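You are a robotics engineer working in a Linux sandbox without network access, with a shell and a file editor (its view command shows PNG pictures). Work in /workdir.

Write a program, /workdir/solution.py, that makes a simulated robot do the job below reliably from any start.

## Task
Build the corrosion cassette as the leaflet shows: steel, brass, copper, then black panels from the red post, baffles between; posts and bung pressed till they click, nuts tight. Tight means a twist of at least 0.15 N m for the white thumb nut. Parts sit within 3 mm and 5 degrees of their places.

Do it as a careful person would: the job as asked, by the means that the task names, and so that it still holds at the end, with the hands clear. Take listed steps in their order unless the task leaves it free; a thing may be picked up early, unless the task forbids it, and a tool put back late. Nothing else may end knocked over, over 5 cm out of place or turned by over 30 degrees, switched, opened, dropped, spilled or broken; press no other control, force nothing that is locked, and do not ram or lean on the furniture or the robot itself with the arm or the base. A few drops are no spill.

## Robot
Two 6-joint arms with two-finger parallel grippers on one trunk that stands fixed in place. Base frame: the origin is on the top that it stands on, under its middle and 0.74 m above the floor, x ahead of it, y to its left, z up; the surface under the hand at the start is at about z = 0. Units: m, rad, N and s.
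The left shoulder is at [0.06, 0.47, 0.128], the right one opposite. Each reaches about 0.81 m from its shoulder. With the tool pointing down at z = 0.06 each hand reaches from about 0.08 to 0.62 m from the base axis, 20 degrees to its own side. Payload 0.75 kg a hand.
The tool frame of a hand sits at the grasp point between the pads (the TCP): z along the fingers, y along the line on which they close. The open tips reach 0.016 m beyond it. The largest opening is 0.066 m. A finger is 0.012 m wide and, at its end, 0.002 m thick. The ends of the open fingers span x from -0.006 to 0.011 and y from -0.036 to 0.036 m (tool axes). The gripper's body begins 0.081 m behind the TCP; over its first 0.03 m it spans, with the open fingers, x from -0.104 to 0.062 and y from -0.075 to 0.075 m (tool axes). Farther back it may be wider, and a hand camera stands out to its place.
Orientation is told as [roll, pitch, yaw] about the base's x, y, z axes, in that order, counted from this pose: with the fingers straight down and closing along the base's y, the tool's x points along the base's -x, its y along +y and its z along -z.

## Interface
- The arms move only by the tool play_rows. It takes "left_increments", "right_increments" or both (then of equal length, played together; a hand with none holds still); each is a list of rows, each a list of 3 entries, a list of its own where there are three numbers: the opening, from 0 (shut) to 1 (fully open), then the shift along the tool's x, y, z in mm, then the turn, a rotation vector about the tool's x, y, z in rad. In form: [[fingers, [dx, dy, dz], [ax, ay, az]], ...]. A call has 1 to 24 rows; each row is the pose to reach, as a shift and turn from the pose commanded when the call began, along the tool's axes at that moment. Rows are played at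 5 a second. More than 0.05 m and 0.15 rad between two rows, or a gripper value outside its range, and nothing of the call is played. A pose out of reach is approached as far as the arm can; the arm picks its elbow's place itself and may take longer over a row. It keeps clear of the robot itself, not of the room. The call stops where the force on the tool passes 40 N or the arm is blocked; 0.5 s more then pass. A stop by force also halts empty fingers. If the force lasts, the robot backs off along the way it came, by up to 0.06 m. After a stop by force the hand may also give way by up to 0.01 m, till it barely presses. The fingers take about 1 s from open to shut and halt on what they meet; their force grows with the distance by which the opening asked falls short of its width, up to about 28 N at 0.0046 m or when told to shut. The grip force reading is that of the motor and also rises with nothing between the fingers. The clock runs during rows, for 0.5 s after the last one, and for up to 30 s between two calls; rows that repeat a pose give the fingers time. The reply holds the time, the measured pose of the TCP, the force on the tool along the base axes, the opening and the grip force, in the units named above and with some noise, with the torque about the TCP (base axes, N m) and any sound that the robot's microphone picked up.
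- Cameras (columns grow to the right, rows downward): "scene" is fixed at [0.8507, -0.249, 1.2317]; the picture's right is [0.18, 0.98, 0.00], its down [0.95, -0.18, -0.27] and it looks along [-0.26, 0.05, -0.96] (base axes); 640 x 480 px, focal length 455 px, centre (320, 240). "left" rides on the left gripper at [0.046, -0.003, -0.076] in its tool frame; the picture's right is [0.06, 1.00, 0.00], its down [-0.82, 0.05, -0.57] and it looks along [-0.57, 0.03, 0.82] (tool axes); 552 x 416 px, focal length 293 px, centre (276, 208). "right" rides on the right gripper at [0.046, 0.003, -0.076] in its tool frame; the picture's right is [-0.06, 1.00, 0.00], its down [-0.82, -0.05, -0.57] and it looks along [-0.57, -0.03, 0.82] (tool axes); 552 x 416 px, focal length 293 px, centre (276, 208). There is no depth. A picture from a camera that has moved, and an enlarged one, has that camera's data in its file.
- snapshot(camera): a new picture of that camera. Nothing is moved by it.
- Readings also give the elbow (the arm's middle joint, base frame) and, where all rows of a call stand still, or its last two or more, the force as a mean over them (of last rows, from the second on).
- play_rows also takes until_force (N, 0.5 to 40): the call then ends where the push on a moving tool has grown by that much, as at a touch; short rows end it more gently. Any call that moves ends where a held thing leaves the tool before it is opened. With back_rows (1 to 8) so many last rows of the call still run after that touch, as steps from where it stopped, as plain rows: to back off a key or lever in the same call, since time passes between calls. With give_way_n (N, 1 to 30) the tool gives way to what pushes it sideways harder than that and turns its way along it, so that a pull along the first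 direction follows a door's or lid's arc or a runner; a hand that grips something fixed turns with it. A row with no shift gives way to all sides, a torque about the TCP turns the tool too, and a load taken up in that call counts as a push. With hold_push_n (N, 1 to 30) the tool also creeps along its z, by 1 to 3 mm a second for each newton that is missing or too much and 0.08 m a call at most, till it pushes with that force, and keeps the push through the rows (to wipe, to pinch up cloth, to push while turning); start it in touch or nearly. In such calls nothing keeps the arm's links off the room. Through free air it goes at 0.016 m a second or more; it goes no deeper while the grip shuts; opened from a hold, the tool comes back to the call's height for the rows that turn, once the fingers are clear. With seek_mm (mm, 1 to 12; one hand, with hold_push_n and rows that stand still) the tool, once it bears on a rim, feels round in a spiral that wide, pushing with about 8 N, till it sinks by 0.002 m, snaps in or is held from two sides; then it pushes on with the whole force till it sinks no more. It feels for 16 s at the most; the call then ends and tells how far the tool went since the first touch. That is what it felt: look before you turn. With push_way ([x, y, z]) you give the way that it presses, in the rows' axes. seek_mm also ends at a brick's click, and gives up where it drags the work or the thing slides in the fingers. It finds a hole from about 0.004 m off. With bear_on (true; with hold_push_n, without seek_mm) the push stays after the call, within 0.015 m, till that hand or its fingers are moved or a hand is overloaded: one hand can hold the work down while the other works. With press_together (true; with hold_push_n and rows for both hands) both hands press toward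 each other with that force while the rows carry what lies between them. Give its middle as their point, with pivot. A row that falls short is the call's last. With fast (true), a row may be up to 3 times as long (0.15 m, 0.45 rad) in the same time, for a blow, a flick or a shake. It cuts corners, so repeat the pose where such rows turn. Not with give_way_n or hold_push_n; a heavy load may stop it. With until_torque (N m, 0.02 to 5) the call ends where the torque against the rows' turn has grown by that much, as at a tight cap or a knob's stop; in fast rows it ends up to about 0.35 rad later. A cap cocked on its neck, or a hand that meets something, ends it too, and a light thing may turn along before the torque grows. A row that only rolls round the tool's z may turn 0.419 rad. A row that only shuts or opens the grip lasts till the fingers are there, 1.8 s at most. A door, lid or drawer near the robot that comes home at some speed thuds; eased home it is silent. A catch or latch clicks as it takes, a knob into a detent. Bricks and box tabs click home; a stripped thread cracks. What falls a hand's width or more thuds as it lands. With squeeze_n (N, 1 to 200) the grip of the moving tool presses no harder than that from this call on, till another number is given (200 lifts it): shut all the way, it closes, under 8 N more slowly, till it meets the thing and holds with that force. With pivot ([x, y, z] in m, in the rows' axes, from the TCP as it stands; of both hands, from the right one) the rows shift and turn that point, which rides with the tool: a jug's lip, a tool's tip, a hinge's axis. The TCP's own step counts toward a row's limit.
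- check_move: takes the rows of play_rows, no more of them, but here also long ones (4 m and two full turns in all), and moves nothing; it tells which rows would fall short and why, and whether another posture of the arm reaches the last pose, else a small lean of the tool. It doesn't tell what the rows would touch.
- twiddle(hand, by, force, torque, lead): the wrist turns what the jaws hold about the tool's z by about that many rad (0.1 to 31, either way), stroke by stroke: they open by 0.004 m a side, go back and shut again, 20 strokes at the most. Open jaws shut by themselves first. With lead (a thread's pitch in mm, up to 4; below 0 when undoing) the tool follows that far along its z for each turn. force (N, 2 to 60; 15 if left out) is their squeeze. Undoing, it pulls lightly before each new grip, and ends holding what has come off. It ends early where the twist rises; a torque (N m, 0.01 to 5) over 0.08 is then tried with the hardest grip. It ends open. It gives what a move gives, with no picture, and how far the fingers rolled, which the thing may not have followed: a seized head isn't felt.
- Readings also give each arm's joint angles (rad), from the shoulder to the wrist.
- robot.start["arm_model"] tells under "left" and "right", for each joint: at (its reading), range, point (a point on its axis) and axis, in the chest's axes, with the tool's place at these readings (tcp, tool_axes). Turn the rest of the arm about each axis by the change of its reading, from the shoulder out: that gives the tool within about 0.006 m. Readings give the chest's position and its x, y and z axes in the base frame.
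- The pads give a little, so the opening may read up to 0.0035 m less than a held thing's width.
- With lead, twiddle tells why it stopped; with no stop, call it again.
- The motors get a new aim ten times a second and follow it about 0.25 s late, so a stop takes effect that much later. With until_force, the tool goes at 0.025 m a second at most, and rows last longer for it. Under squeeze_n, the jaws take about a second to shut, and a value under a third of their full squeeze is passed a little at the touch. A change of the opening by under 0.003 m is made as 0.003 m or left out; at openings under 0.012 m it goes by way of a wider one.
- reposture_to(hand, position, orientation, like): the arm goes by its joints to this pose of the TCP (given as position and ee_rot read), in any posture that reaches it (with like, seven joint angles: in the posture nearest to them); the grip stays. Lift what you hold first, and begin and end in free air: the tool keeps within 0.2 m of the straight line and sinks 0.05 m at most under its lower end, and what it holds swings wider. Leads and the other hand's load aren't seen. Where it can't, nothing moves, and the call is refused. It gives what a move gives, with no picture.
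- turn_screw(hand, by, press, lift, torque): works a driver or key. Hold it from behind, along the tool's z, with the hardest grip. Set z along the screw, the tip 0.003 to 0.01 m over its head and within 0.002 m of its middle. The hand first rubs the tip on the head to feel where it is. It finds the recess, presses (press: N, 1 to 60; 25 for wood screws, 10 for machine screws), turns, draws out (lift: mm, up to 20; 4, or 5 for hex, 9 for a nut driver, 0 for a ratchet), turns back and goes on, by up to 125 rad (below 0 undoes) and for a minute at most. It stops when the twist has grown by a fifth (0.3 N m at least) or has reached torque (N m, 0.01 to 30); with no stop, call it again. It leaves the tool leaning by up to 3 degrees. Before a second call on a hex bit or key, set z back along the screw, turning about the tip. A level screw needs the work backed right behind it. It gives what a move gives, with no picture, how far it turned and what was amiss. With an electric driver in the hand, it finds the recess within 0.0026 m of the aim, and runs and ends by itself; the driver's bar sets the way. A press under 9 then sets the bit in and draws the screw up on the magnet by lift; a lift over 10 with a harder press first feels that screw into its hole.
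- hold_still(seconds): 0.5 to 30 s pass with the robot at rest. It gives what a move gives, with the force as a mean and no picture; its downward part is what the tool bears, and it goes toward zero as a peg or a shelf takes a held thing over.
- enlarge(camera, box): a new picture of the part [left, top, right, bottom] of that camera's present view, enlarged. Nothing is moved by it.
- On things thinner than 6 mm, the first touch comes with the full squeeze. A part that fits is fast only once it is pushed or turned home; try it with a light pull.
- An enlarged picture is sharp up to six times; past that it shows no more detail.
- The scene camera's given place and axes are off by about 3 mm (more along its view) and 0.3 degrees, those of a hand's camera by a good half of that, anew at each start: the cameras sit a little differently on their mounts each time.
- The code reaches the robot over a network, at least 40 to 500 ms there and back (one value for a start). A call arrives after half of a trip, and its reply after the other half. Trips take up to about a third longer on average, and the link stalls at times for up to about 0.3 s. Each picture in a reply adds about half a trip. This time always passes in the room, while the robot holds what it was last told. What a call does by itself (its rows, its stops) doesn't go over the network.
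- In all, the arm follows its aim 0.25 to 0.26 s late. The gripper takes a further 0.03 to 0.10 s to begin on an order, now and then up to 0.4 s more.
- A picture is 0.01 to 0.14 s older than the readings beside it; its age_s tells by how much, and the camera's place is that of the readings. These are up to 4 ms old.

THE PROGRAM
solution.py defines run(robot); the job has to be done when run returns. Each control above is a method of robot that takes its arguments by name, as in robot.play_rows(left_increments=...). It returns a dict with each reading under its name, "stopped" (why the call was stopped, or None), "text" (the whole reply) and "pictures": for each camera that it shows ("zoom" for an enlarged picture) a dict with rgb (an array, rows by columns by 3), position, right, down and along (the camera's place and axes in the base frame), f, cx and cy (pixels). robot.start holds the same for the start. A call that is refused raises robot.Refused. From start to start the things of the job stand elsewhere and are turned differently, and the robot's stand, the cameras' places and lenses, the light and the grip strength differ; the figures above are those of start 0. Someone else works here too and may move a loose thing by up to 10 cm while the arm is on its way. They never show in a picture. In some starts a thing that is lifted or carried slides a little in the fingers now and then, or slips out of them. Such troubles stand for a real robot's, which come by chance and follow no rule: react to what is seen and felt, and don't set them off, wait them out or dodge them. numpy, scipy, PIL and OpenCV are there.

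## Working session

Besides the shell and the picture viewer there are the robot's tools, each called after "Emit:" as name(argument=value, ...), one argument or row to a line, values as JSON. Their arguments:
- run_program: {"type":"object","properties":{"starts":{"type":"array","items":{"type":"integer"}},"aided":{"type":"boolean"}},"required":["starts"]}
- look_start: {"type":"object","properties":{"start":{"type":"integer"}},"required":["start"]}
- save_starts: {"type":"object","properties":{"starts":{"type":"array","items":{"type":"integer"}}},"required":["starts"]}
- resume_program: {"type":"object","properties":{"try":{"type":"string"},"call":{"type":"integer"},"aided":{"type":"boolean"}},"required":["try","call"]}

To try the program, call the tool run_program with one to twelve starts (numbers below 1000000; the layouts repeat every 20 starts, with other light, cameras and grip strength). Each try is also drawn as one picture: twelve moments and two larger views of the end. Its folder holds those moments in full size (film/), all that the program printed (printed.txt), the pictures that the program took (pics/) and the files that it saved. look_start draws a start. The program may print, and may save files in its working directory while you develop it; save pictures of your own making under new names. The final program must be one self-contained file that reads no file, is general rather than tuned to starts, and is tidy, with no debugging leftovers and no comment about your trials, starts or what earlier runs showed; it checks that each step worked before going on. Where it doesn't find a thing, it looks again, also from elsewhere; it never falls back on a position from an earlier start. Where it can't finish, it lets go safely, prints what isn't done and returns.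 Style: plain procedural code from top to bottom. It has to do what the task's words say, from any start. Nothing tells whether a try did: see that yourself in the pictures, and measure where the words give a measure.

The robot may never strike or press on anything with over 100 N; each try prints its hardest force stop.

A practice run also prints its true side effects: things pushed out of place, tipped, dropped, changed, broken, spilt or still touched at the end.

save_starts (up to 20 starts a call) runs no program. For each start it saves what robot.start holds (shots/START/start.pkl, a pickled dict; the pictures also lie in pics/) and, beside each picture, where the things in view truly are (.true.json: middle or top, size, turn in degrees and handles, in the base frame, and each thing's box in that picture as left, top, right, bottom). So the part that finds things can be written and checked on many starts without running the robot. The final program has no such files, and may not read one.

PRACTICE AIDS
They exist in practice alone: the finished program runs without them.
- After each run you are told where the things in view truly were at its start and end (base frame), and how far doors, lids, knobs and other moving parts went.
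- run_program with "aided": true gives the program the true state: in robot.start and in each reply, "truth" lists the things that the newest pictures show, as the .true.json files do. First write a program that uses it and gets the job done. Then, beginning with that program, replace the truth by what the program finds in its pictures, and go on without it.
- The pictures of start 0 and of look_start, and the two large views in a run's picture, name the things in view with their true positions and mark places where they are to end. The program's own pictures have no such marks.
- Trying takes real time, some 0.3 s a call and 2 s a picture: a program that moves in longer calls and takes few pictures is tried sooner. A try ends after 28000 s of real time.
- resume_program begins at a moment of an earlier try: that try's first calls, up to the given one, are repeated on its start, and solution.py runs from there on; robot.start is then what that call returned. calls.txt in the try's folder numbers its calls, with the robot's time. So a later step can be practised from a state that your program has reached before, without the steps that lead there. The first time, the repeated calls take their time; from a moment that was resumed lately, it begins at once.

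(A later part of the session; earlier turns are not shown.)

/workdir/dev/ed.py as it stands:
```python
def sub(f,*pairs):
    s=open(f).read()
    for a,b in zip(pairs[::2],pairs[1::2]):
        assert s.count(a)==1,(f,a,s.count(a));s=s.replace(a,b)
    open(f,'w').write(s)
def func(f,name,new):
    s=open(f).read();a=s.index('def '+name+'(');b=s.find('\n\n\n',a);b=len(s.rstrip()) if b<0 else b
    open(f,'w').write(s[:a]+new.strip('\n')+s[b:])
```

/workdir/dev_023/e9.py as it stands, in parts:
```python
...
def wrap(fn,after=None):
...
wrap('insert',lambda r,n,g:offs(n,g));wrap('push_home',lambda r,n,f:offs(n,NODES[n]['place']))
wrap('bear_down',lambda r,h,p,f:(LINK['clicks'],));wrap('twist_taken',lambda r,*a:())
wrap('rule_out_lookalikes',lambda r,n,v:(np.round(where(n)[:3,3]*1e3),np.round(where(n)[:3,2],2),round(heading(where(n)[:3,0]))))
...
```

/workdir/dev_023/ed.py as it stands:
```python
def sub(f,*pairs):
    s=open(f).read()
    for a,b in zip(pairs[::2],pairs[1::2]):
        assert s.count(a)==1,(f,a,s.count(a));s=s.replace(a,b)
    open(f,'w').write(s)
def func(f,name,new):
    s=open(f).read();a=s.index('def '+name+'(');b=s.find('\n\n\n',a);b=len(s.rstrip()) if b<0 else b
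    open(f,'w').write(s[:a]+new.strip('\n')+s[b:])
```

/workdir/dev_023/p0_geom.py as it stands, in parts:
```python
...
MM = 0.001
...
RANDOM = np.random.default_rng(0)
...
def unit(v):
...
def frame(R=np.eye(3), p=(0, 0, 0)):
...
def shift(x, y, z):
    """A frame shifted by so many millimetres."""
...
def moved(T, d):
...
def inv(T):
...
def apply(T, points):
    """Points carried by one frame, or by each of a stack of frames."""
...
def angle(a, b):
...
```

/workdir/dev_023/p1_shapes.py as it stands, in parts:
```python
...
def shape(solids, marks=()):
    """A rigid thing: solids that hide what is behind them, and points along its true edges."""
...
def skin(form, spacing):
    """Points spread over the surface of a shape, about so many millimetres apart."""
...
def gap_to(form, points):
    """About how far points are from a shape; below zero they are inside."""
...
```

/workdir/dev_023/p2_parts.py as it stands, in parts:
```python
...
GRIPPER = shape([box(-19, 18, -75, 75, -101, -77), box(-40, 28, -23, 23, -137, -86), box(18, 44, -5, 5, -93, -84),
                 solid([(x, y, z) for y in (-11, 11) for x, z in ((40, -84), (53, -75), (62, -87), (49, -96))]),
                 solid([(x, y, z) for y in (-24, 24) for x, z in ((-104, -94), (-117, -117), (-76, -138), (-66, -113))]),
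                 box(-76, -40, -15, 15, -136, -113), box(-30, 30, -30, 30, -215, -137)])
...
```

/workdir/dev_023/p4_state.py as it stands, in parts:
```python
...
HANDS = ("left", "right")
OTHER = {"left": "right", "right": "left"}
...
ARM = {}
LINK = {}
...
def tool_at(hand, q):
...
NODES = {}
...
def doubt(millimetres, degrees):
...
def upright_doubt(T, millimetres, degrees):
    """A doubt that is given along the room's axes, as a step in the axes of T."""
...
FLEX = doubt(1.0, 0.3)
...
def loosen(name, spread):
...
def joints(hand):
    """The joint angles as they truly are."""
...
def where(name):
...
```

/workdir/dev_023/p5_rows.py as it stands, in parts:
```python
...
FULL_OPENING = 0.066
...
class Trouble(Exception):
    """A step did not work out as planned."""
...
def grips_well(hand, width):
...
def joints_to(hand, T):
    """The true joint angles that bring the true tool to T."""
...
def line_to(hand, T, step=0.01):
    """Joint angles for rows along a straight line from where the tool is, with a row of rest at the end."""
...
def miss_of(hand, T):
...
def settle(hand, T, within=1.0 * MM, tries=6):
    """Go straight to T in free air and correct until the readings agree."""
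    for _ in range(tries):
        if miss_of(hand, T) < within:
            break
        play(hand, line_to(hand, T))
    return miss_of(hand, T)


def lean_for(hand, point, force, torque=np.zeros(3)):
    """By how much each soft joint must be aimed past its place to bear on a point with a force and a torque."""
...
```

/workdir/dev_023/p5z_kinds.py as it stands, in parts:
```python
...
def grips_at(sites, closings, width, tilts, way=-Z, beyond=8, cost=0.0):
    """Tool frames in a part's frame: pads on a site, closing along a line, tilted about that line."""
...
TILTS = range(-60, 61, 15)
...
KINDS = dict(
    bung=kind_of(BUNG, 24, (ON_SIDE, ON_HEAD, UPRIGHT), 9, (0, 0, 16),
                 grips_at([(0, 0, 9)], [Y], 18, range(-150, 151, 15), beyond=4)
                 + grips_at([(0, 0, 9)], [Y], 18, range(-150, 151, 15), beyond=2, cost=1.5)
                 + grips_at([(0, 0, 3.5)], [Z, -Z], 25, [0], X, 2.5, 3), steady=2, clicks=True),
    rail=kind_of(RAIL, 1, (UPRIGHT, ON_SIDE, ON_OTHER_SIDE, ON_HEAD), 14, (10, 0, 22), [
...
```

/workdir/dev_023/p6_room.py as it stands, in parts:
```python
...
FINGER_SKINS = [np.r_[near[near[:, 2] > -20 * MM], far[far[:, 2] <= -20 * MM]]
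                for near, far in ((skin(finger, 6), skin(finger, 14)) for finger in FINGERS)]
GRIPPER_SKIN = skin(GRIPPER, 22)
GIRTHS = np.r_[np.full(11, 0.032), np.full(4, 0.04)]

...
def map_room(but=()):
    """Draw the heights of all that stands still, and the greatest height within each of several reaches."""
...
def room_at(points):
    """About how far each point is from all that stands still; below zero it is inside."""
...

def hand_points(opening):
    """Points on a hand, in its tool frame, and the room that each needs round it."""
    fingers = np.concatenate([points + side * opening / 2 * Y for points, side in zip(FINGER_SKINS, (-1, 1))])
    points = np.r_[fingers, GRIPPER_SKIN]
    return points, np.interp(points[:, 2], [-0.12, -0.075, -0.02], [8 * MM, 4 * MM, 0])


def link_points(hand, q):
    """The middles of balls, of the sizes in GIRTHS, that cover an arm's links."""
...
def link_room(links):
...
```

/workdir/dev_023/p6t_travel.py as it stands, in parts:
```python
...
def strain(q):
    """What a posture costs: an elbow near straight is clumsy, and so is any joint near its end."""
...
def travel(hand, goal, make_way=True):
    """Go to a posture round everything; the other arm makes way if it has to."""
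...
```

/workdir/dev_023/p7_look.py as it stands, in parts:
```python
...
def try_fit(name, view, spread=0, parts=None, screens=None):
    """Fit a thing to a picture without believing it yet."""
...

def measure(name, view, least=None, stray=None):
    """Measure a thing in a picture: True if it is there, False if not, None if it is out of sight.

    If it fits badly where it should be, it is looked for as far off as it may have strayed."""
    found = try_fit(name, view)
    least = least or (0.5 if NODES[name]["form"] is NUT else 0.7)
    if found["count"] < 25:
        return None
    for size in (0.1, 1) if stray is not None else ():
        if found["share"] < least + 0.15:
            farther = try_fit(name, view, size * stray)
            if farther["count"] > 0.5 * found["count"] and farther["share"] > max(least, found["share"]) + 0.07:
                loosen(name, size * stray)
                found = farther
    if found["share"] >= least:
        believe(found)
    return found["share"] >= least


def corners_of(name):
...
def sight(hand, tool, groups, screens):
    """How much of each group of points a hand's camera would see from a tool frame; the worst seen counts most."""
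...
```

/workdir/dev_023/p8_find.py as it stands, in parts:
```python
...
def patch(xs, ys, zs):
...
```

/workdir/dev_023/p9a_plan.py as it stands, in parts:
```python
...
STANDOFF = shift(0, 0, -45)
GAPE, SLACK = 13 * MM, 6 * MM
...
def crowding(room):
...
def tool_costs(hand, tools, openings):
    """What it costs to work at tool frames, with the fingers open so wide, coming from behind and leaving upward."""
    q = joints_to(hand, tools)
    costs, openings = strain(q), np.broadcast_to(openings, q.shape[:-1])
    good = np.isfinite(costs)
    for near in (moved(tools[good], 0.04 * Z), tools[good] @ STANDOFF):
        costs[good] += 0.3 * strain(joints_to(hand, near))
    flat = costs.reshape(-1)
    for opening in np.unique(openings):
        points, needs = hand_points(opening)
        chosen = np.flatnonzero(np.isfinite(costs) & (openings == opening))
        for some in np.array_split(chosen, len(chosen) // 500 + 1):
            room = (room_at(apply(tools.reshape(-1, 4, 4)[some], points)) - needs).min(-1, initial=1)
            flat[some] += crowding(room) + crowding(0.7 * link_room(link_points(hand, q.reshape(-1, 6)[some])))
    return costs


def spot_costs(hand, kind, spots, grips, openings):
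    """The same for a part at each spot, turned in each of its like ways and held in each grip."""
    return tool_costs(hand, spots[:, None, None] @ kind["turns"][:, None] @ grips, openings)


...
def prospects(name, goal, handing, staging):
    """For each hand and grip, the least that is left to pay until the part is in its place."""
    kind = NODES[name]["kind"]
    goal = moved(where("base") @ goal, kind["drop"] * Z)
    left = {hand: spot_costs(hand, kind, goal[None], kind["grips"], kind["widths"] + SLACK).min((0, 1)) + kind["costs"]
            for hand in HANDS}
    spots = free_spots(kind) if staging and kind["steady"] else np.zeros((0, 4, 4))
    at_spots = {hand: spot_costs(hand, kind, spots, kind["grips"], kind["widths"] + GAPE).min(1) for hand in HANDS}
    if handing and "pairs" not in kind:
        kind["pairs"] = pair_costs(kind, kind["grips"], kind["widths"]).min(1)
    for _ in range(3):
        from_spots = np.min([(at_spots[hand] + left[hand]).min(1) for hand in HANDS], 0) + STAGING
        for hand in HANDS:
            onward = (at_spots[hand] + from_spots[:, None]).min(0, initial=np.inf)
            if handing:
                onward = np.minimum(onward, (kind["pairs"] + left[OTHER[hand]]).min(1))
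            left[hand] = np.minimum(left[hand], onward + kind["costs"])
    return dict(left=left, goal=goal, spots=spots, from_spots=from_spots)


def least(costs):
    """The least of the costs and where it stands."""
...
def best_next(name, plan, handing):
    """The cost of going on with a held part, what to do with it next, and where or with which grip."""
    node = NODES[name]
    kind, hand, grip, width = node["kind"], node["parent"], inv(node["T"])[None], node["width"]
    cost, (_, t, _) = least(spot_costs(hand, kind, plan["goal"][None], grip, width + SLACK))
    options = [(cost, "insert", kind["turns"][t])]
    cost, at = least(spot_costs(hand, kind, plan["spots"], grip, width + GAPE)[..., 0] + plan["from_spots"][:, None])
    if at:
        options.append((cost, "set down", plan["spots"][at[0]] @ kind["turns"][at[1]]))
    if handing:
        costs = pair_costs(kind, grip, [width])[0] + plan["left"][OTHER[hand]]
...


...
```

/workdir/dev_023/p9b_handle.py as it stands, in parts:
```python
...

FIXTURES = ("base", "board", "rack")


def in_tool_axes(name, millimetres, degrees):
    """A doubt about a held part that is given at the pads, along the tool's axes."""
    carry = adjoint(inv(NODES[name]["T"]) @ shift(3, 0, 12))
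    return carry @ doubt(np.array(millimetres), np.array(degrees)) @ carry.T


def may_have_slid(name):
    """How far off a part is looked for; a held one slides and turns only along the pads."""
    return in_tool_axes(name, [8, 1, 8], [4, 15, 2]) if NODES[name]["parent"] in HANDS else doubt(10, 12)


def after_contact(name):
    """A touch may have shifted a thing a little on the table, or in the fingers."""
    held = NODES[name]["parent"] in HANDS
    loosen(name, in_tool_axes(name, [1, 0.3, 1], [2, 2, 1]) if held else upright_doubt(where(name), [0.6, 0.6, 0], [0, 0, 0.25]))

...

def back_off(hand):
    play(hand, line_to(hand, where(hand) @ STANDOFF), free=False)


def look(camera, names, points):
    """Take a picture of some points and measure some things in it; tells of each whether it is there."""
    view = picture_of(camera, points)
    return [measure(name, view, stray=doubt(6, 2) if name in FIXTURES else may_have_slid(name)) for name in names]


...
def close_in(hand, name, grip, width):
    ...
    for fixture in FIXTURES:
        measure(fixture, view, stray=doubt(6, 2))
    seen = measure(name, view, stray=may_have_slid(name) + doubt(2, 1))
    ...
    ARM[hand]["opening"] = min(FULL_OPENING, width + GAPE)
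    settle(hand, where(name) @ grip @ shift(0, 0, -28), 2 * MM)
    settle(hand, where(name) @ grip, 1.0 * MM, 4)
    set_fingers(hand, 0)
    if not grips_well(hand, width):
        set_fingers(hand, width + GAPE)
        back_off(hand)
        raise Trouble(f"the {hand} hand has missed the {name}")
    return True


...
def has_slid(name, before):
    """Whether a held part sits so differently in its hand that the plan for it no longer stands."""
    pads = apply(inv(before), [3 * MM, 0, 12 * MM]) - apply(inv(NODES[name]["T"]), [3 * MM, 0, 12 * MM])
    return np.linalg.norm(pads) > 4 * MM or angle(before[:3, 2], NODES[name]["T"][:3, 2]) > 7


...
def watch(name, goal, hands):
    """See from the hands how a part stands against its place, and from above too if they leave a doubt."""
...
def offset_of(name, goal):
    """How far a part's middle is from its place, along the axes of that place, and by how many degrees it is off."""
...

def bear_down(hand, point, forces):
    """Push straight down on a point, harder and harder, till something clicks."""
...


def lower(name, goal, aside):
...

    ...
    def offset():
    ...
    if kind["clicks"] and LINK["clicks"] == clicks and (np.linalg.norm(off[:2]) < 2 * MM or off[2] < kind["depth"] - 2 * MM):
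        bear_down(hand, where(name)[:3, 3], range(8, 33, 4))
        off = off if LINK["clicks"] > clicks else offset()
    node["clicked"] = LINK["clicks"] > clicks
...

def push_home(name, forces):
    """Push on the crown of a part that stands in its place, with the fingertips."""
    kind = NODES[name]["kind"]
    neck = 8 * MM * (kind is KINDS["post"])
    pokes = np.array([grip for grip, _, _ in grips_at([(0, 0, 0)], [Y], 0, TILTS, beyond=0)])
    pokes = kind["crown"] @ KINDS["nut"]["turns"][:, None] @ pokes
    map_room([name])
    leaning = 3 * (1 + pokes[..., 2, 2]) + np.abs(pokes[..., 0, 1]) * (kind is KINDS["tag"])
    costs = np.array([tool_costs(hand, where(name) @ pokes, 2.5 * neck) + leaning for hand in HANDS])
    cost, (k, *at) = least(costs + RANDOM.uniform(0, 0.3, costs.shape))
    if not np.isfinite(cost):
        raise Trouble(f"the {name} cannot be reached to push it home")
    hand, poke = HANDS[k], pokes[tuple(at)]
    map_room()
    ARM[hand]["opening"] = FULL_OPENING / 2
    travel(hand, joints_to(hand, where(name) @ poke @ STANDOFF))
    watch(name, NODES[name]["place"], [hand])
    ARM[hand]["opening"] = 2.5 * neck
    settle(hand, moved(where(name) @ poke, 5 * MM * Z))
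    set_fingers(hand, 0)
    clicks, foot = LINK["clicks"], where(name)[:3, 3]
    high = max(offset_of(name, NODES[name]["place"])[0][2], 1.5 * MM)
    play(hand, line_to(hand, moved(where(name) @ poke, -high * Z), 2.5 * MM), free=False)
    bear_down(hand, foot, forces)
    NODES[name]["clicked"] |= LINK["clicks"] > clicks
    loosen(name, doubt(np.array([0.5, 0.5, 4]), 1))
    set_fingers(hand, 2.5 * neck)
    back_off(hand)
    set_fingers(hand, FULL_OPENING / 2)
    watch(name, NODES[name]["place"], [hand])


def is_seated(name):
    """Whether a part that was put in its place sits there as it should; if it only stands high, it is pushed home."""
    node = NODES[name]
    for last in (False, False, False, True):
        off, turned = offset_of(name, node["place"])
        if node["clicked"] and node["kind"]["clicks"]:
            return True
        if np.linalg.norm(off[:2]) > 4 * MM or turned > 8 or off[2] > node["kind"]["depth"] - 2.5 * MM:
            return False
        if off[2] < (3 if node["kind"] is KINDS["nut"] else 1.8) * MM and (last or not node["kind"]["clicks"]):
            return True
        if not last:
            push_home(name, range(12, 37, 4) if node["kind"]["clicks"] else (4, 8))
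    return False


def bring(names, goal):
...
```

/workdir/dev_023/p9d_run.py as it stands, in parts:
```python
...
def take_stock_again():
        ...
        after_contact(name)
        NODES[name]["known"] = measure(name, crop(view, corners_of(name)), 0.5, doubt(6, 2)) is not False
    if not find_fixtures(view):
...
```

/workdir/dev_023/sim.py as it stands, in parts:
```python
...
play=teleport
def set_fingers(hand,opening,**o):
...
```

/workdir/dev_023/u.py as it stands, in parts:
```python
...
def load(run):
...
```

```bash
cd /workdir/dev; cat > /tmp/e.py <<'E'
exec(open('ed.py').read())
sub('p6_room.py','GRIPPER_SKIN = skin(GRIPPER, 22)\n','''GRIPPER_SKIN = skin(GRIPPER, 17)
GRIPPER_WAKE = np.concatenate([points[gap_to(GRIPPER, points) > 6 * MM] for back in (20, 45) for points in [GRIPPER_SKIN - back * MM * Z]])
''')
func('p6_room.py','hand_points','''def hand_points(opening, wake=False):
    """Points on a hand, in its tool frame, and the room that each needs round it; its wake is where it comes from."""
    fingers = [points + side * opening / 2 * Y for points, side in zip(FINGER_SKINS, (-1, 1))]
    points = np.concatenate(fingers + [GRIPPER_SKIN] + [GRIPPER_WAKE] * wake)
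    return points, np.interp(points[:, 2], [-0.085, -0.055, -0.02], [10 * MM, 4 * MM, 0])''')
sub('p9a_plan.py','points, needs = hand_points(opening)\n        chosen','points, needs = hand_points(opening, wake=True)\n        chosen')

# strays
sub('p7_look.py','''def measure(name, view, least=None, stray=None):
    """Measure a thing in a picture: True if it is there, False if not, None if it is out of sight.

    If it fits badly where it should be, it is looked for as far off as it may have strayed."""
''','''def measure(name, view, least=None, stray=None):
    """Measure a thing in a picture: True if it is there, False if not, None if it is out of sight.

    If it fits badly where it should be, it is looked for as far off as it may have strayed or the arm may have bent."""
    bent = 5 * FLEX * (view["camera"] in HANDS and NODES[name]["parent"] != view["camera"])
''','''            farther = try_fit(name, view, size * stray)
            if farther["count"] > 0.5 * found["count"] and farther["share"] > max(least, found["share"]) + 0.07:
                loosen(name, size * stray)
''','''            farther = try_fit(name, view, size * (stray + bent))
            if farther["count"] > 0.5 * found["count"] and farther["share"] > max(least, found["share"]) + 0.06 + 4 / found["count"]:
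                loosen(name, size * stray)
                loosen(view["camera"] if bent.any() else name, size * bent)
''')
sub('p9b_handle.py','''def may_have_slid(name):
    """How far off a part is looked for; a held one slides and turns only along the pads."""
    return in_tool_axes(name, [8, 1, 8], [4, 15, 2]) if NODES[name]["parent"] in HANDS else doubt(10, 12)
''','''def may_have_slid(name):
    """How far off a thing is looked for. A held one slides only along the pads, a large one only along the table."""
    node = NODES[name]
    if node["parent"] in HANDS:
        return in_tool_axes(name, [8, 1, 8], [4, 15, 2])
    if name in FIXTURES:
        return upright_doubt(where(name), [8, 8, 0], [0, 0, 3])
    return doubt(0, 0) if node.get("done") else doubt(4, 7) if "place" in node else doubt(10, 12)
''','stray=doubt(6, 2) if name in FIXTURES else may_have_slid(name))','stray=may_have_slid(name))',
'measure(fixture, view, stray=doubt(6, 2))','measure(fixture, view, stray=may_have_slid(fixture))',
'''    settle(hand, where(name) @ grip @ shift(0, 0, -28), 2 * MM)
    settle(hand, where(name) @ grip, 1.0 * MM, 4)
    set_fingers(hand, 0)
    if not grips_well(hand, width):
        set_fingers(hand, width + GAPE)
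        back_off(hand)
        raise Trouble(f"the {hand} hand has missed the {name}")
    return True
''','''    if all(settle(hand, where(name) @ grip @ shift(0, 0, -back), within * MM, 4) < 5.5 * MM for back, within in ((28, 2), (0, 1))):
        set_fingers(hand, 0)
        if grips_well(hand, width):
            return True
        set_fingers(hand, width + GAPE)
    back_off(hand)
    raise Trouble(f"the {hand} hand has missed the {name}")
''')
sub('p9d_run.py','0.5, doubt(6, 2)) is not False','0.5, may_have_slid(name)) is not False')
sub('p5_rows.py','''        if miss_of(hand, T) < within:
            break
        play(hand, line_to(hand, T))
''','''        if miss_of(hand, T) < within or play(hand, line_to(hand, T)):
            break
''')
func('p9b_handle.py','bear_down','''def bear_down(hand, name, forces):
    """Push a part straight down, harder and harder, till it clicks. If it leans, its top is drawn upright."""
    aim, start, clicks = where(hand), where(hand)[:3, 3], LINK["clicks"]
    lean, held = lean_for(hand, where(name)[:3, 3], -Z), ARM[hand]["holds"]
    for force in forces:
        if NODES[name]["kind"]["clicks"] and (held or force == forces[0]):
            lever = (apply(where(hand), PADS) - where(name)[:3, 3])[2] + 3 * MM
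            aim = moved(aim, np.clip(-lever * where(name)[:3, 2] * [1, 1, 0], -2 * MM, 2 * MM))
        aim[2, 3] = where(hand)[2, 3]
        stopped = play(hand, joints_to(hand, aim) + np.outer([0.85, 1, 1, 1, 1], force * lean), free=False)
        if stopped or LINK["clicks"] > clicks or np.linalg.norm(where(hand)[:3, 3] - start) > 12 * MM:
            break
        if held:
            after_contact(name)
            look(OTHER[hand], ["base", name], np.r_[corners_of(name), apply(where(name), patch((-35, 35), (-35, 35), [0]))])
    play(hand, joints(hand) + np.outer([0.5, 0, 0], force * lean), free=False)
    after_contact("base")''')
sub('p9b_handle.py','bear_down(hand, where(name)[:3, 3], range(8, 33, 4))\n        off = off if LINK["clicks"] > clicks else offset()','bear_down(hand, name, range(8, 33, 4))\n        off = offset()',
'FIXTURES = ("base", "board", "rack")\n','FIXTURES = ("base", "board", "rack")\nPADS = np.array([3, 0, 12]) * MM\n',
'@ shift(3, 0, 12))','@ frame(p=PADS))',
'pads = apply(inv(before), [3 * MM, 0, 12 * MM]) - apply(inv(NODES[name]["T"]), [3 * MM, 0, 12 * MM])','pads = apply(inv(before), PADS) - apply(inv(NODES[name]["T"]), PADS)')
func('p9b_handle.py','push_home','''def push_home(name, forces):
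    """Push on the crown of a part that stands in its place, with the lowest corners of the fingertips.

    A push fit that leans is pushed on its high side."""
    kind = NODES[name]["kind"]
    neck = 8 * MM * (kind is KINDS["post"])
    pokes = [grip @ shift(4.5 * np.sign(grip[2, 0] - 0.1), 0, 0) for grip, _, _ in grips_at([(0, 0, 0)], [Y], 0, TILTS, beyond=0)]
    pokes = kind["crown"] @ KINDS["nut"]["turns"][:, None] @ np.array(pokes)
    map_room([name])
    leaning = 3 * (1 + pokes[..., 2, 2]) + np.abs(pokes[..., 0, 1]) * (kind is KINDS["tag"])
    costs = np.array([tool_costs(hand, where(name) @ pokes, 2.5 * neck) + leaning for hand in HANDS])
    cost, (k, *at) = least(costs + RANDOM.uniform(0, 0.3, costs.shape))
    if not np.isfinite(cost):
        raise Trouble(f"the {name} cannot be reached to push it home")
    hand, poke = HANDS[k], pokes[tuple(at)]
    map_room()
    ARM[hand]["opening"] = FULL_OPENING / 2
    travel(hand, joints_to(hand, where(name) @ poke @ STANDOFF))
    watch(name, NODES[name]["place"], [hand])
    slant = where(name)[:3, 2] * [1, 1, 0] * (kind is KINDS["bung"])
    touch = moved(where(name) @ poke, -unit(slant) * min(4 * MM, 0.08 * np.linalg.norm(slant)))
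    ARM[hand]["opening"] = 2.5 * neck
    settle(hand, moved(touch, 6 * MM * Z))
    set_fingers(hand, 0)
    clicks, high = LINK["clicks"], np.clip(offset_of(name, NODES[name]["place"])[0][2], 1.5 * MM, 1.5 * MM if kind["clicks"] else 1)
    play(hand, line_to(hand, moved(touch, -high * Z), 2.5 * MM), free=False)
    bear_down(hand, name, forces)
    NODES[name]["clicked"] |= LINK["clicks"] > clicks
    loosen(name, doubt(np.array([1, 1, 4]), 4))
    set_fingers(hand, 2.5 * neck)
    back_off(hand)
    set_fingers(hand, FULL_OPENING / 2)
    watch(name, NODES[name]["place"], [hand])''')
func('p9b_handle.py','is_seated','''def is_seated(name):
    """Whether a part that was put in its place sits there as it should; if it only stands high or leans, it is pushed home."""
    node, kind = NODES[name], NODES[name]["kind"]
    for last in (False, False, False, True):
        off, turned = offset_of(name, node["place"])
        low = off[2] < (3 if kind is KINDS["nut"] else 1.8) * MM
        if kind["clicks"] and node["clicked"]:
            if last or low and turned < 3.5:
                return True
        elif np.linalg.norm(off[:2]) > 4 * MM or turned > 8 + 8 * kind["clicks"] or off[2] > kind["depth"] - 2.5 * MM:
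            return False
        elif low and (last or not kind["clicks"]):
            return True
        if not last:
            push_home(name, (4, 8) if not kind["clicks"] else range(12, 25 if node["clicked"] else 37, 4))
    return False''')
sub('e9.py',"wrap('bear_down',lambda r,h,p,f:(LINK['clicks'],))","wrap('bear_down',lambda r,h,p,f:(LINK['clicks'],))")
E
python3 /tmp/e.py; python3 -c "
exec(open('u.py').read())
print(len(GRIPPER_SKIN),len(GRIPPER_WAKE))
for grip,_,_ in grips_at([(0,0,0)],[Y],0,TILTS,beyond=0):
    g=grip @ shift(4.5 * np.sign(grip[2, 0] - 0.1), 0, 0)
    print(np.round(apply(g,np.array([[7.5,0,16.6],[-1.7,0,15.3]])*MM)*1e3,1).tolist())
"; (python3 sim.py 0,1,2,3,4,5,6,7,8,9 > s1.txt 2>&1 &  python3 sim.py 10,11,12,13,14,15,16,17,18,19 > s2.txt 2>&1; wait); cat s1.txt s2.txt | sed -E 's/pan\[[0-8]\][RL0-9>b.]* //g' | cut -c1-300
```

```text
253 240
[[0.5, 0.0, -0.3], [4.0, 0.0, 8.3]]
[[0.4, 0.0, -0.4], [6.0, 0.0, 7.0]]
[[0.3, 0.0, -0.5], [7.6, 0.0, 5.2]]
[[0.2, 0.0, -0.6], [8.7, 0.0, 3.1]]
[[0.0, 0.0, -0.6], [9.2, 0.0, 0.7]]
[[-8.8, 0.0, 1.7], [0.4, 0.0, 0.6]]
[[-8.1, 0.0, 4.0], [0.5, 0.0, 0.5]]
[[-6.8, 0.0, 5.9], [0.6, 0.0, 0.4]]
[[-5.0, 0.0, 7.5], [0.7, 0.0, 0.2]]
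L0 bun[14]L30>0R45>45 rai[10]L15R38>45 rai[4]L30>30 pos[6]L60R43>30 pos[0]L15>15 kee[5]L45>45 nut[6]L15>15R15>15!r15/140! nut[1]L45>45!l30/120! tag[inf]!there is no way to handle the tag!  68 s
L1 bun[12]L15>15R45>45 rai[11]L32R18>30 rai[7]L30R31>30 pos[6]L60R68>30 pos[1]L45>45 kee[7]L30R18>30 nut[6]L15>15R30>30!r0/180! nut[1]L45>45!l45/70! tag[5]R30>30  58 s
L2 bun[14]R30>0R45>45 rai[7]L30R9>30 rai[7]L45>45b.6 pan[12]R15L45R28>45 pos[6]L60R47>30 pos[0]L30>30 kee[7]L45R11>30 nut[7]L15>15R15>15!r0/180! nut[1]L45>45!l30/90! tag[3]R15>15  52 s
L3 bun[22]L45>45L30>30R45>45 rai[3]R30>30 rai[7]L30R37>30 pan[9]R15L50>60 pan[9]R30L47>45 pos[6]L60R50>30 pos[1]L45>45 kee[7]L45R50>30 nut[6]L30>30R15>15!r0/180! nut[1]L45>45!l30/60! tag[1]R15>15  68 s
L4 bun[15]L30>30R45>45 rai[10]L15>15b.5 rai[3]L30>30 pos[6]L60R21>30 pos[0]L0>0 kee[3]L30>30 nut[6]L15>15R30>30!r30/90! nut[1]L45>45!l0/180! tag[6]R45L33>30  52 s
L5 bun[13]L30>30R45>45 rai[4]L15>15 rai[9]L49>45 pos[6]L60R62>30 pos[0]L0>0 kee[3]L30>30 nut[3]L60>60!r30/80! nut[0]L0>0!l0/180! tag[6]R45L21>30  45 s
L6 bun[14]L30>0R45>45 rai[4]L30>30 rai[3]L30>30 pos[5]L45>45 pos[0]L15>15 kee[3]L30>30 nut[2]L60>60!r0/180! nut[1]L15>15!l0/180! tag[7]R45L35>30  48 s
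L7 bun[15]L30>30R45>45 rai[4]L30>30 rai[3]L30>30 pos[6]L60R27>30 pos[0]L0>0 kee[3]L30>30 nut[2]L60>60!r0/180! nut[1]L15>15!l0/180! tag[7]R45L42>30  48 s
L8 bun[35]L47b.5>45R15>0R45>45 rai[9]L15R50>45 rai[4]L45>45 pan[12]R15L19R64L42>45 pan[9]R30L54R23L49>45 pos[6]L60R90>30 pos[0]L30>30 kee[7]L45>45 nut[7]L15>15R15>15!r30/130! nut[1]L30>30!l30/110! tag[inf]!there is no way to handle the tag!  71 s
L9 bun[13]L0>45R45>45 rai[10]L15R12>45 rai[3]L45>45 pos[6]L60R73>30 pos[0]L15>15 kee[5]L45>45 nut[6]L15>15R15>15!r15/150! nut[1]L15>15!l30/120! tag[10]R30L57>30  61 s
L10 bun[13]L30>30R45>45 rai[5]L45>45 rai[4]L30>30 pos[6]L60R41>30 pos[0]L15>15 kee[3]L45>45 nut[6]L15>15R15>15!r0/180! nut[1]L15>15!l30/140! tag[8]R45>45  67 s
L11 bun[14]L30>0R45>45 rai[9]L15R43>45 rai[20]L37R96L85>45 pos[6]L60R52>30 pos[0]L15>15 kee[3]L45>45 nut[6]L15>15R15>15!r0/180! nut[1]L15>15!l30/130! tag[8]R30L47>30  56 s
L12 bun[14]L30>30R45>45 rai[12]L0R83L47>45 rai[3]L30>30 pan[13]R30L52R42>45 pan[9]R30L13R36>45 pos[6]L60R17>30 pos[0]L15>15 kee[4]L30>30 nut[6]L15>15R30>30!r30/90! nut[1]L15>15!l15/150! tag[7]R45L54>30  59 s
L13 bun[13]L45>45R45>45 rai[5]L45>45 rai[3]L30>30 pos[6]L60R38>30 pos[0]L15>15 kee[4]L45>45 nut[8]L60>60b.6!r30/120! nut[1]L15>15!l30/130! tag[9]R30L49>30  49 s
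L14 bun[13]L45>45 rai[4]L30>30 rai[3]L30>30 pos[6]L60R18>30 pos[0]L0>0 kee[2]L30>30 nut[6]L60>60b.6!r30/110! nut[1]L0>0!l0/180! tag[6]R45L61>30  33 s
L15 bun[14]L45>45R45>45 rai[10]L15R34>45 rai[3]L45>45 pos[6]L60R47>30 pos[0]L15>15 kee[3]L45>45 nut[6]L15>15R0>0!r0/180! nut[1]L15>15!l30/120! tag[8]R45>45  51 s
L16 bun[18]L30b.6>15R45>45 rai[10]L15R37>45 rai[4]L45>45 pos[6]L60R52>30 pos[0]L30>30 kee[7]L45R19>30 nut[5]L15>15R15>15!r0/180! nut[1]L30>30!l30/90! tag[4]R30>30  55 s
L17 bun[13]L45>45R60>30 rai[4]L30>30 rai[3]L30>30 pos[6]L60R68>30 pos[0]L0>0 kee[3]L30>30 nut[3]L60>60!r30/140! nut[1]L15>15!l0/180! tag[7]R45L52>30  50 s
L18 bun[13]L47>45R45>45 rai[7]L30>30b.6 rai[3]L30>30 pos[6]L60R43>30 pos[0]L15>15 kee[2]L45>45 nut[5]L60>60b.5!r0/180! nut[1]L15>15!l15/140! tag[5]R30>30  44 s
L19 bun[14]L45>0R45>45 rai[11]L15R39>45 rai[22]L46b.6R65L64>30 pos[6]L60R42>30 pos[0]L15>15 kee[4]L30>30 nut[8]L15>15R15>15!r30/120! nut[1]L15>15!l30/130! tag[9]R30L36>30  71 s
```

```bash
cd /workdir/dev; cat > /tmp/e.py <<'E'
exec(open('ed.py').read())
func('p9a_plan.py','tool_costs','''def tool_costs(hand, tools, openings, wake=True):
    """What it costs to work at tool frames, with the fingers open so wide, coming from behind and leaving upward.

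    At a price, the gripper's body makes do with less room than it needs."""
    q = joints_to(hand, tools)
    costs, openings = strain(q), np.broadcast_to(openings, q.shape[:-1])
    good = np.isfinite(costs)
    for near in (moved(tools[good], 0.04 * Z), tools[good] @ STANDOFF):
        costs[good] += 0.3 * strain(joints_to(hand, near))
    flat = costs.reshape(-1)
    for opening in np.unique(openings):
        points, needs = hand_points(opening, wake)
        chosen = np.flatnonzero(np.isfinite(costs) & (openings == opening))
        for some in np.array_split(chosen, len(chosen) // 500 + 1):
            room = room_at(apply(tools.reshape(-1, 4, 4)[some], points)) - needs
            room = np.maximum(room, room / (1 + 0.26 * needs / MM)).min(-1, initial=1)
            flat[some] += crowding(room) + crowding(0.7 * link_room(link_points(hand, q.reshape(-1, 6)[some])))
    return costs''')
func('p9a_plan.py','spot_costs','''def spot_costs(hand, kind, spots, grips, openings, wake=True):
    """The same for a part at each spot, turned in each of its like ways and held in each grip."""
    return tool_costs(hand, spots[:, None, None] @ kind["turns"][:, None] @ grips, openings, wake)''')
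sub('p9a_plan.py','kind["widths"] + SLACK).min((0, 1)) + kind["costs"]','kind["widths"] + SLACK, False).min((0, 1)) + kind["costs"]',
'plan["goal"][None], grip, width + SLACK))','plan["goal"][None], grip, width + SLACK, False))')
func('p9b_handle.py','back_off','''def back_off(hand):
    """Draw a hand back along its fingers, or more steeply if something stands behind it."""
    back = -0.045 * where(hand)[:3, 2]
    ways = [line_to(hand, moved(where(hand), back + share * (0.045 * Z - back))) for share in (0, 0.4, 0.8)]
    play(hand, max(ways, key=lambda way: min(room_at(apply(tool_at(hand, way), GRIPPER_SKIN)).min(), 10 * MM)), free=False)''')
E
python3 /tmp/e.py; (python3 sim.py 0,1,2,3,4,5,6,7,8,9 > s1.txt 2>&1 &  python3 sim.py 10,11,12,13,14,15,16,17,18,19 > s2.txt 2>&1; wait); cat s1.txt s2.txt | sed -E 's/pan\[[0-8]\][RL0-9>b.]* //g' | cut -c1-300
```

```text
Still running in the background as job /tmp/bash_jobs.1000/ff43fd9c20b4 (pid 6823).
```

```bash
cat /tmp/bash_jobs.1000/ff43fd9c20b4/stdout /tmp/bash_jobs.1000/ff43fd9c20b4/stderr | cut -c1-260; cd /workdir/dev; cat > t32.py <<'E'
exec(open('u.py').read())
for run in sys.argv[1:]:
    L=load(run);last={};out=[]
    for e in L:
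        if 'arm' not in e: continue
        for h in HANDS:
            n=e['arm'][h]['holds']
            if not n: last.pop(h,None);continue
            if e['pics'] and e['args'].get('camera')==h:
                for f in e['fits']:
                    if f['name']==n and f['share']>0.6:
                        T=inv(e['where'][h])@e['where'][h+' lens']@f['rel']
                        if h in last and last[h][0]==n:
                            B=last[h][1];d=np.linalg.norm(apply(inv(B),PADS)-apply(inv(T),PADS))*1e3;a=angle(B[:3,2],T[:3,2])
                            if (d>2.5 or a>4) and 'bung' not in n and 'nut' not in n: out.append(f"{last[h][2]}->{e['n']} {n} {d:.1f}mm {a:.1f}deg")
                        last[h]=(n,T,e['n'])
    print(run,'; '.join(out))
    print('   texts',{(e['r'].get('stopped') or '')[20:70] for e in L if 'r' in e},{str(e['r'].get('heard')) for e in L if 'r' in e})
E
python3 t32.py 023_start121 023_start125 023_start131 023_start139 021_start100 021_start102
```

```text
L0 bun[14]L30>0R45>45 rai[10]L15R38>45 rai[4]L30>30 pos[6]L60R59>30 pos[0]L15>15 kee[5]L45>45 nut[6]L15>15R15>15!r15/140! nut[1]L45>45!l30/120! tag[inf]!there is no way to handle the tag!  81 s
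L1 bun[12]L15>15R45>45 rai[11]L32R17>30 rai[7]L30R37>30 pos[6]L60R40>30 pos[1]L45>45 kee[7]L30R28>30 nut[6]L15>15R30>30!r0/180! nut[1]L45>45!l45/70! tag[5]R30>30  61 s
L2 bun[14]R30>0R45>45 rai[7]L30R29>30 rai[7]L45>45b.6 pan[12]R15L36R52>45 pos[6]L60R63>30 pos[0]L30>30 kee[7]L45R10>30 nut[7]L15>15R15>15!r0/180! nut[1]L45>45!l30/90! tag[3]R15>15  53 s
L3 bun[22]L45>45L30>30R45>45 rai[3]R30>30 rai[7]L30R45>30 pos[6]L60R36>30 pos[1]L45>45 kee[7]L45R19>30 nut[6]L30>30R15>15!r0/180! nut[1]L45>45!l30/60! tag[1]R15>15  72 s
L4 bun[15]L30>30R45>45 rai[10]L15>15b.5 rai[3]L30>30 pos[6]L60R33>30 pos[0]L0>0 kee[3]L30>30 nut[6]L15>15R30>30!r30/90! nut[1]L45>45!l0/180! tag[6]R45L47>30  53 s
L5 bun[13]L30>30R45>45 rai[4]L15>15 rai[9]L49>45 pos[6]L60R36>30 pos[0]L0>0 kee[2]L30>30 nut[3]L60>60!r30/80! nut[0]L0>0!l0/180! tag[6]R45L30>30  50 s
L6 bun[14]L30>0R45>45 rai[4]L30>30 rai[3]L30>30 pos[5]L45>45 pos[0]L15>15 kee[3]L30>30 nut[2]L60>60!r0/180! nut[1]L15>15!l0/180! tag[7]R45L62>30  54 s
L7 bun[15]L30>30R45>45 rai[4]L30>30 rai[3]L30>30 pos[6]L60R45>30 pos[0]L0>0 kee[3]L30>30 nut[2]L60>60!r0/180! nut[1]L15>15!l0/180! tag[7]R45L35>30  52 s
L8 bun[24]L60b.5>30R45>45 rai[9]L15R34>45 rai[4]L45>45 pan[11]R30L43>45 pos[6]L60R65>30 pos[0]L30>30 kee[7]L45>45 nut[7]L15>15R15>15!r30/130! nut[1]L30>30!l30/110! tag[inf]!there is no way to handle the tag!  53 s
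L9 bun[13]L0>45R45>45 rai[10]L15R59>45 rai[3]L45>45 pos[6]L60R41>30 pos[0]L15>15 kee[5]L45>45 nut[6]L15>15R15>15!r15/150! nut[1]L15>15!l30/120! tag[10]R30L66>30  61 s
L10 bun[13]L30>30R45>45 rai[5]L45>45 rai[4]L30>30 pos[6]L60R41>30 pos[0]L15>15 kee[3]L45>45 nut[6]L15>15R15>15!r0/180! nut[1]L15>15!l30/140! tag[8]R45>45  75 s
L11 bun[14]L30>0R45>45 rai[9]L15R45>45 rai[20]L37R119L80>45 pos[6]L60R56>30 pos[0]L15>15 kee[3]L45>45 nut[6]L15>15R15>15!r0/180! nut[1]L15>15!l30/130! tag[8]R30L46>30  62 s
L12 bun[14]L30>30R45>45 rai[12]L0R71L45>45 rai[3]L30>30 pan[12]R30L50R39>45 pos[6]L60R46>30 pos[0]L15>15 kee[4]L30>30 nut[6]L15>15R30>30!r30/90! nut[1]L15>15!l15/150! tag[7]R45L16>30  57 s
L13 bun[13]L45>45R45>45 rai[5]L45>45 rai[3]L30>30 pos[6]L60R45>30 pos[0]L15>15 kee[4]L45>45 nut[8]L60>60b.6!r30/120! nut[1]L15>15!l30/130! tag[9]R30L14>30  43 s
L14 bun[12]L45>45 rai[4]L30>30 rai[3]L30>30 pos[6]L60R69>30 pos[0]L0>0 kee[2]L30>30 nut[6]L60>60b.6!r30/110! nut[1]L0>0!l0/180! tag[6]R45L24>30  35 s
L15 bun[14]L45>45R45>45 rai[10]L15R34>45 rai[3]L45>45 pos[6]L60R81>30 pos[0]L15>15 kee[3]L45>45 nut[6]L15>15R0>0!r0/180! nut[1]L15>15!l30/120! tag[8]R45>45  56 s
L16 bun[18]L30b.6>15R45>45 rai[10]L15R54>45 rai[4]L45>45 pos[6]L60R49>30 pos[0]L30>30 kee[7]L45R41>30 nut[5]L15>15R15>15!r0/180! nut[1]L30>30!l30/90! tag[4]R30>30  61 s
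L17 bun[13]L45>45R60>30 rai[4]L30>30 rai[3]L30>30 pos[6]L60R67>30 pos[0]L0>0 kee[3]L30>30 nut[3]L60>60!r30/140! nut[1]L15>15!l0/180! tag[7]R45L37>30  47 s
L18 bun[13]L47>45R45>45 rai[7]L30>30b.6 rai[3]L30>30 pos[6]L60R77>30 pos[0]L15>15 kee[2]L45>45 nut[5]L60>60b.5!r0/180! nut[1]L15>15!l15/140! tag[5]R30>30  51 s
L19 bun[14]L45>0R45>45 rai[11]L15R42>45 rai[22]L46b.6R73L45>30 pos[6]L60R71>30 pos[0]L15>15 kee[4]L30>30 nut[8]L15>15R15>15!r30/120! nut[1]L15>15!l30/130! tag[9]R30L37>30  64 s
023_start121 362->367 panel 11 5.9mm 3.7deg; 500->504 panel 4 2.5mm 0.7deg; 515->522 panel 4 2.7mm 4.2deg; 590->593 panel 5 2.8mm 1.0deg
   texts {'', 'ft hand): the torque grew by the amount asked; the', 'ght hand): the torque grew by the amount asked; th'} {'None', 'snap'}
023_start125 99->106 rail 1 2.5mm 1.2deg; 244->249 panel 0 4.7mm 4.6deg; 336->341 panel 2 3.1mm 2.8deg; 438->442 panel 4 2.4mm 4.8deg; 452->459 panel 4 4.0mm 2.4deg; 481->484 panel 5 3.9mm 5.1deg
   texts {'', 'ft hand): the torque grew by the amount asked; the', 'ght hand): the torque grew by the amount asked; th'} {'None', 'snap'}
023_start131 427->432 panel 4 2.7mm 0.9deg
   texts {'', 'ft hand): the torque grew by the amount asked; the', 'ght hand): the torque grew by the amount asked; th'} {'None', 'snap'}
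023_start139 515->521 panel 0 3.3mm 1.9deg; 650->659 panel 4 2.7mm 2.0deg; 704->713 panel 5 3.4mm 3.2deg
   texts {'', 'eft hand): the torque grew by the amount asked; th', 'ght hand): the force on the tool passed its limit ', 'ght hand): the torque grew by the amount asked; th', 'ft hand): the force on the tool passed its limit a'} {'None', 'snap'}
021_start100 838->844 panel 2 1.5mm 4.5deg; 876->882 panel 11 5.4mm 8.3deg; 911->918 panel 1 1.9mm 4.9deg; 948->948 panel 4 2.0mm 4.1deg; 948->948 panel 4 15.8mm 7.4deg; 948->955 panel 4 22.8mm 16.0deg; 958->958 panel 4 3.7mm 0.9deg; 958->958 panel 4 3.9mm 0.9deg; 958->965 panel 4 8.5mm 0.3deg; 972->972 panel 4 4.4mm 1.1deg; 972->972 panel 4 3.4mm 1.7deg; 1000->1007 panel 7 1.1mm 5.5deg; 1046->1053 panel 8 6.7mm 3.1deg; 1083->1083 panel 0 19.2mm 3.1deg; 1083->1085 panel 0 18.5mm 1.3deg; 1085->1085 panel 0 13.1mm 7.1deg; 1946->1948 tag 2.7mm 2.9deg
   texts {'', 'ght hand): the force on the tool passed its limit ', 'ft hand): the torque grew by the amount asked; the', 'ght hand): the held thing left the tool; the comma', 'ght hand): the torque grew by the amount asked; th', 'ight hand): the torque grew by the amount asked; t'} {'None', 'snap'}
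021_start102 493->501 panel 9 2.1mm 4.0deg; 522->529 panel 2 4.3mm 1.4deg; 587->594 panel 11 6.4mm 4.1deg; 617->626 panel 0 1.4mm 9.2deg; 683->691 panel 8 3.1mm 0.9deg; 729->734 panel 4 5.5mm 1.7deg; 844->847 panel 5 2.7mm 3.5deg; 856->862 panel 5 1.3mm 6.6deg; 871->880 panel 5 4.4mm 1.5deg; 913->920 panel 5 3.7mm 0.4deg; 985->989 red post 2.5mm 5.1deg; 989->989 red post 3.1mm 7.3deg; 1543->1543 tag 5.6mm 1.2deg; 1543->1543 tag 3.7mm 9.9deg; 1543->1546 tag 7.2mm 10.7deg
   texts {'', 'ft hand): the torque grew by the amount asked; the', 'ght hand): the torque grew by the amount asked; th'} {'None', 'snap'}
```

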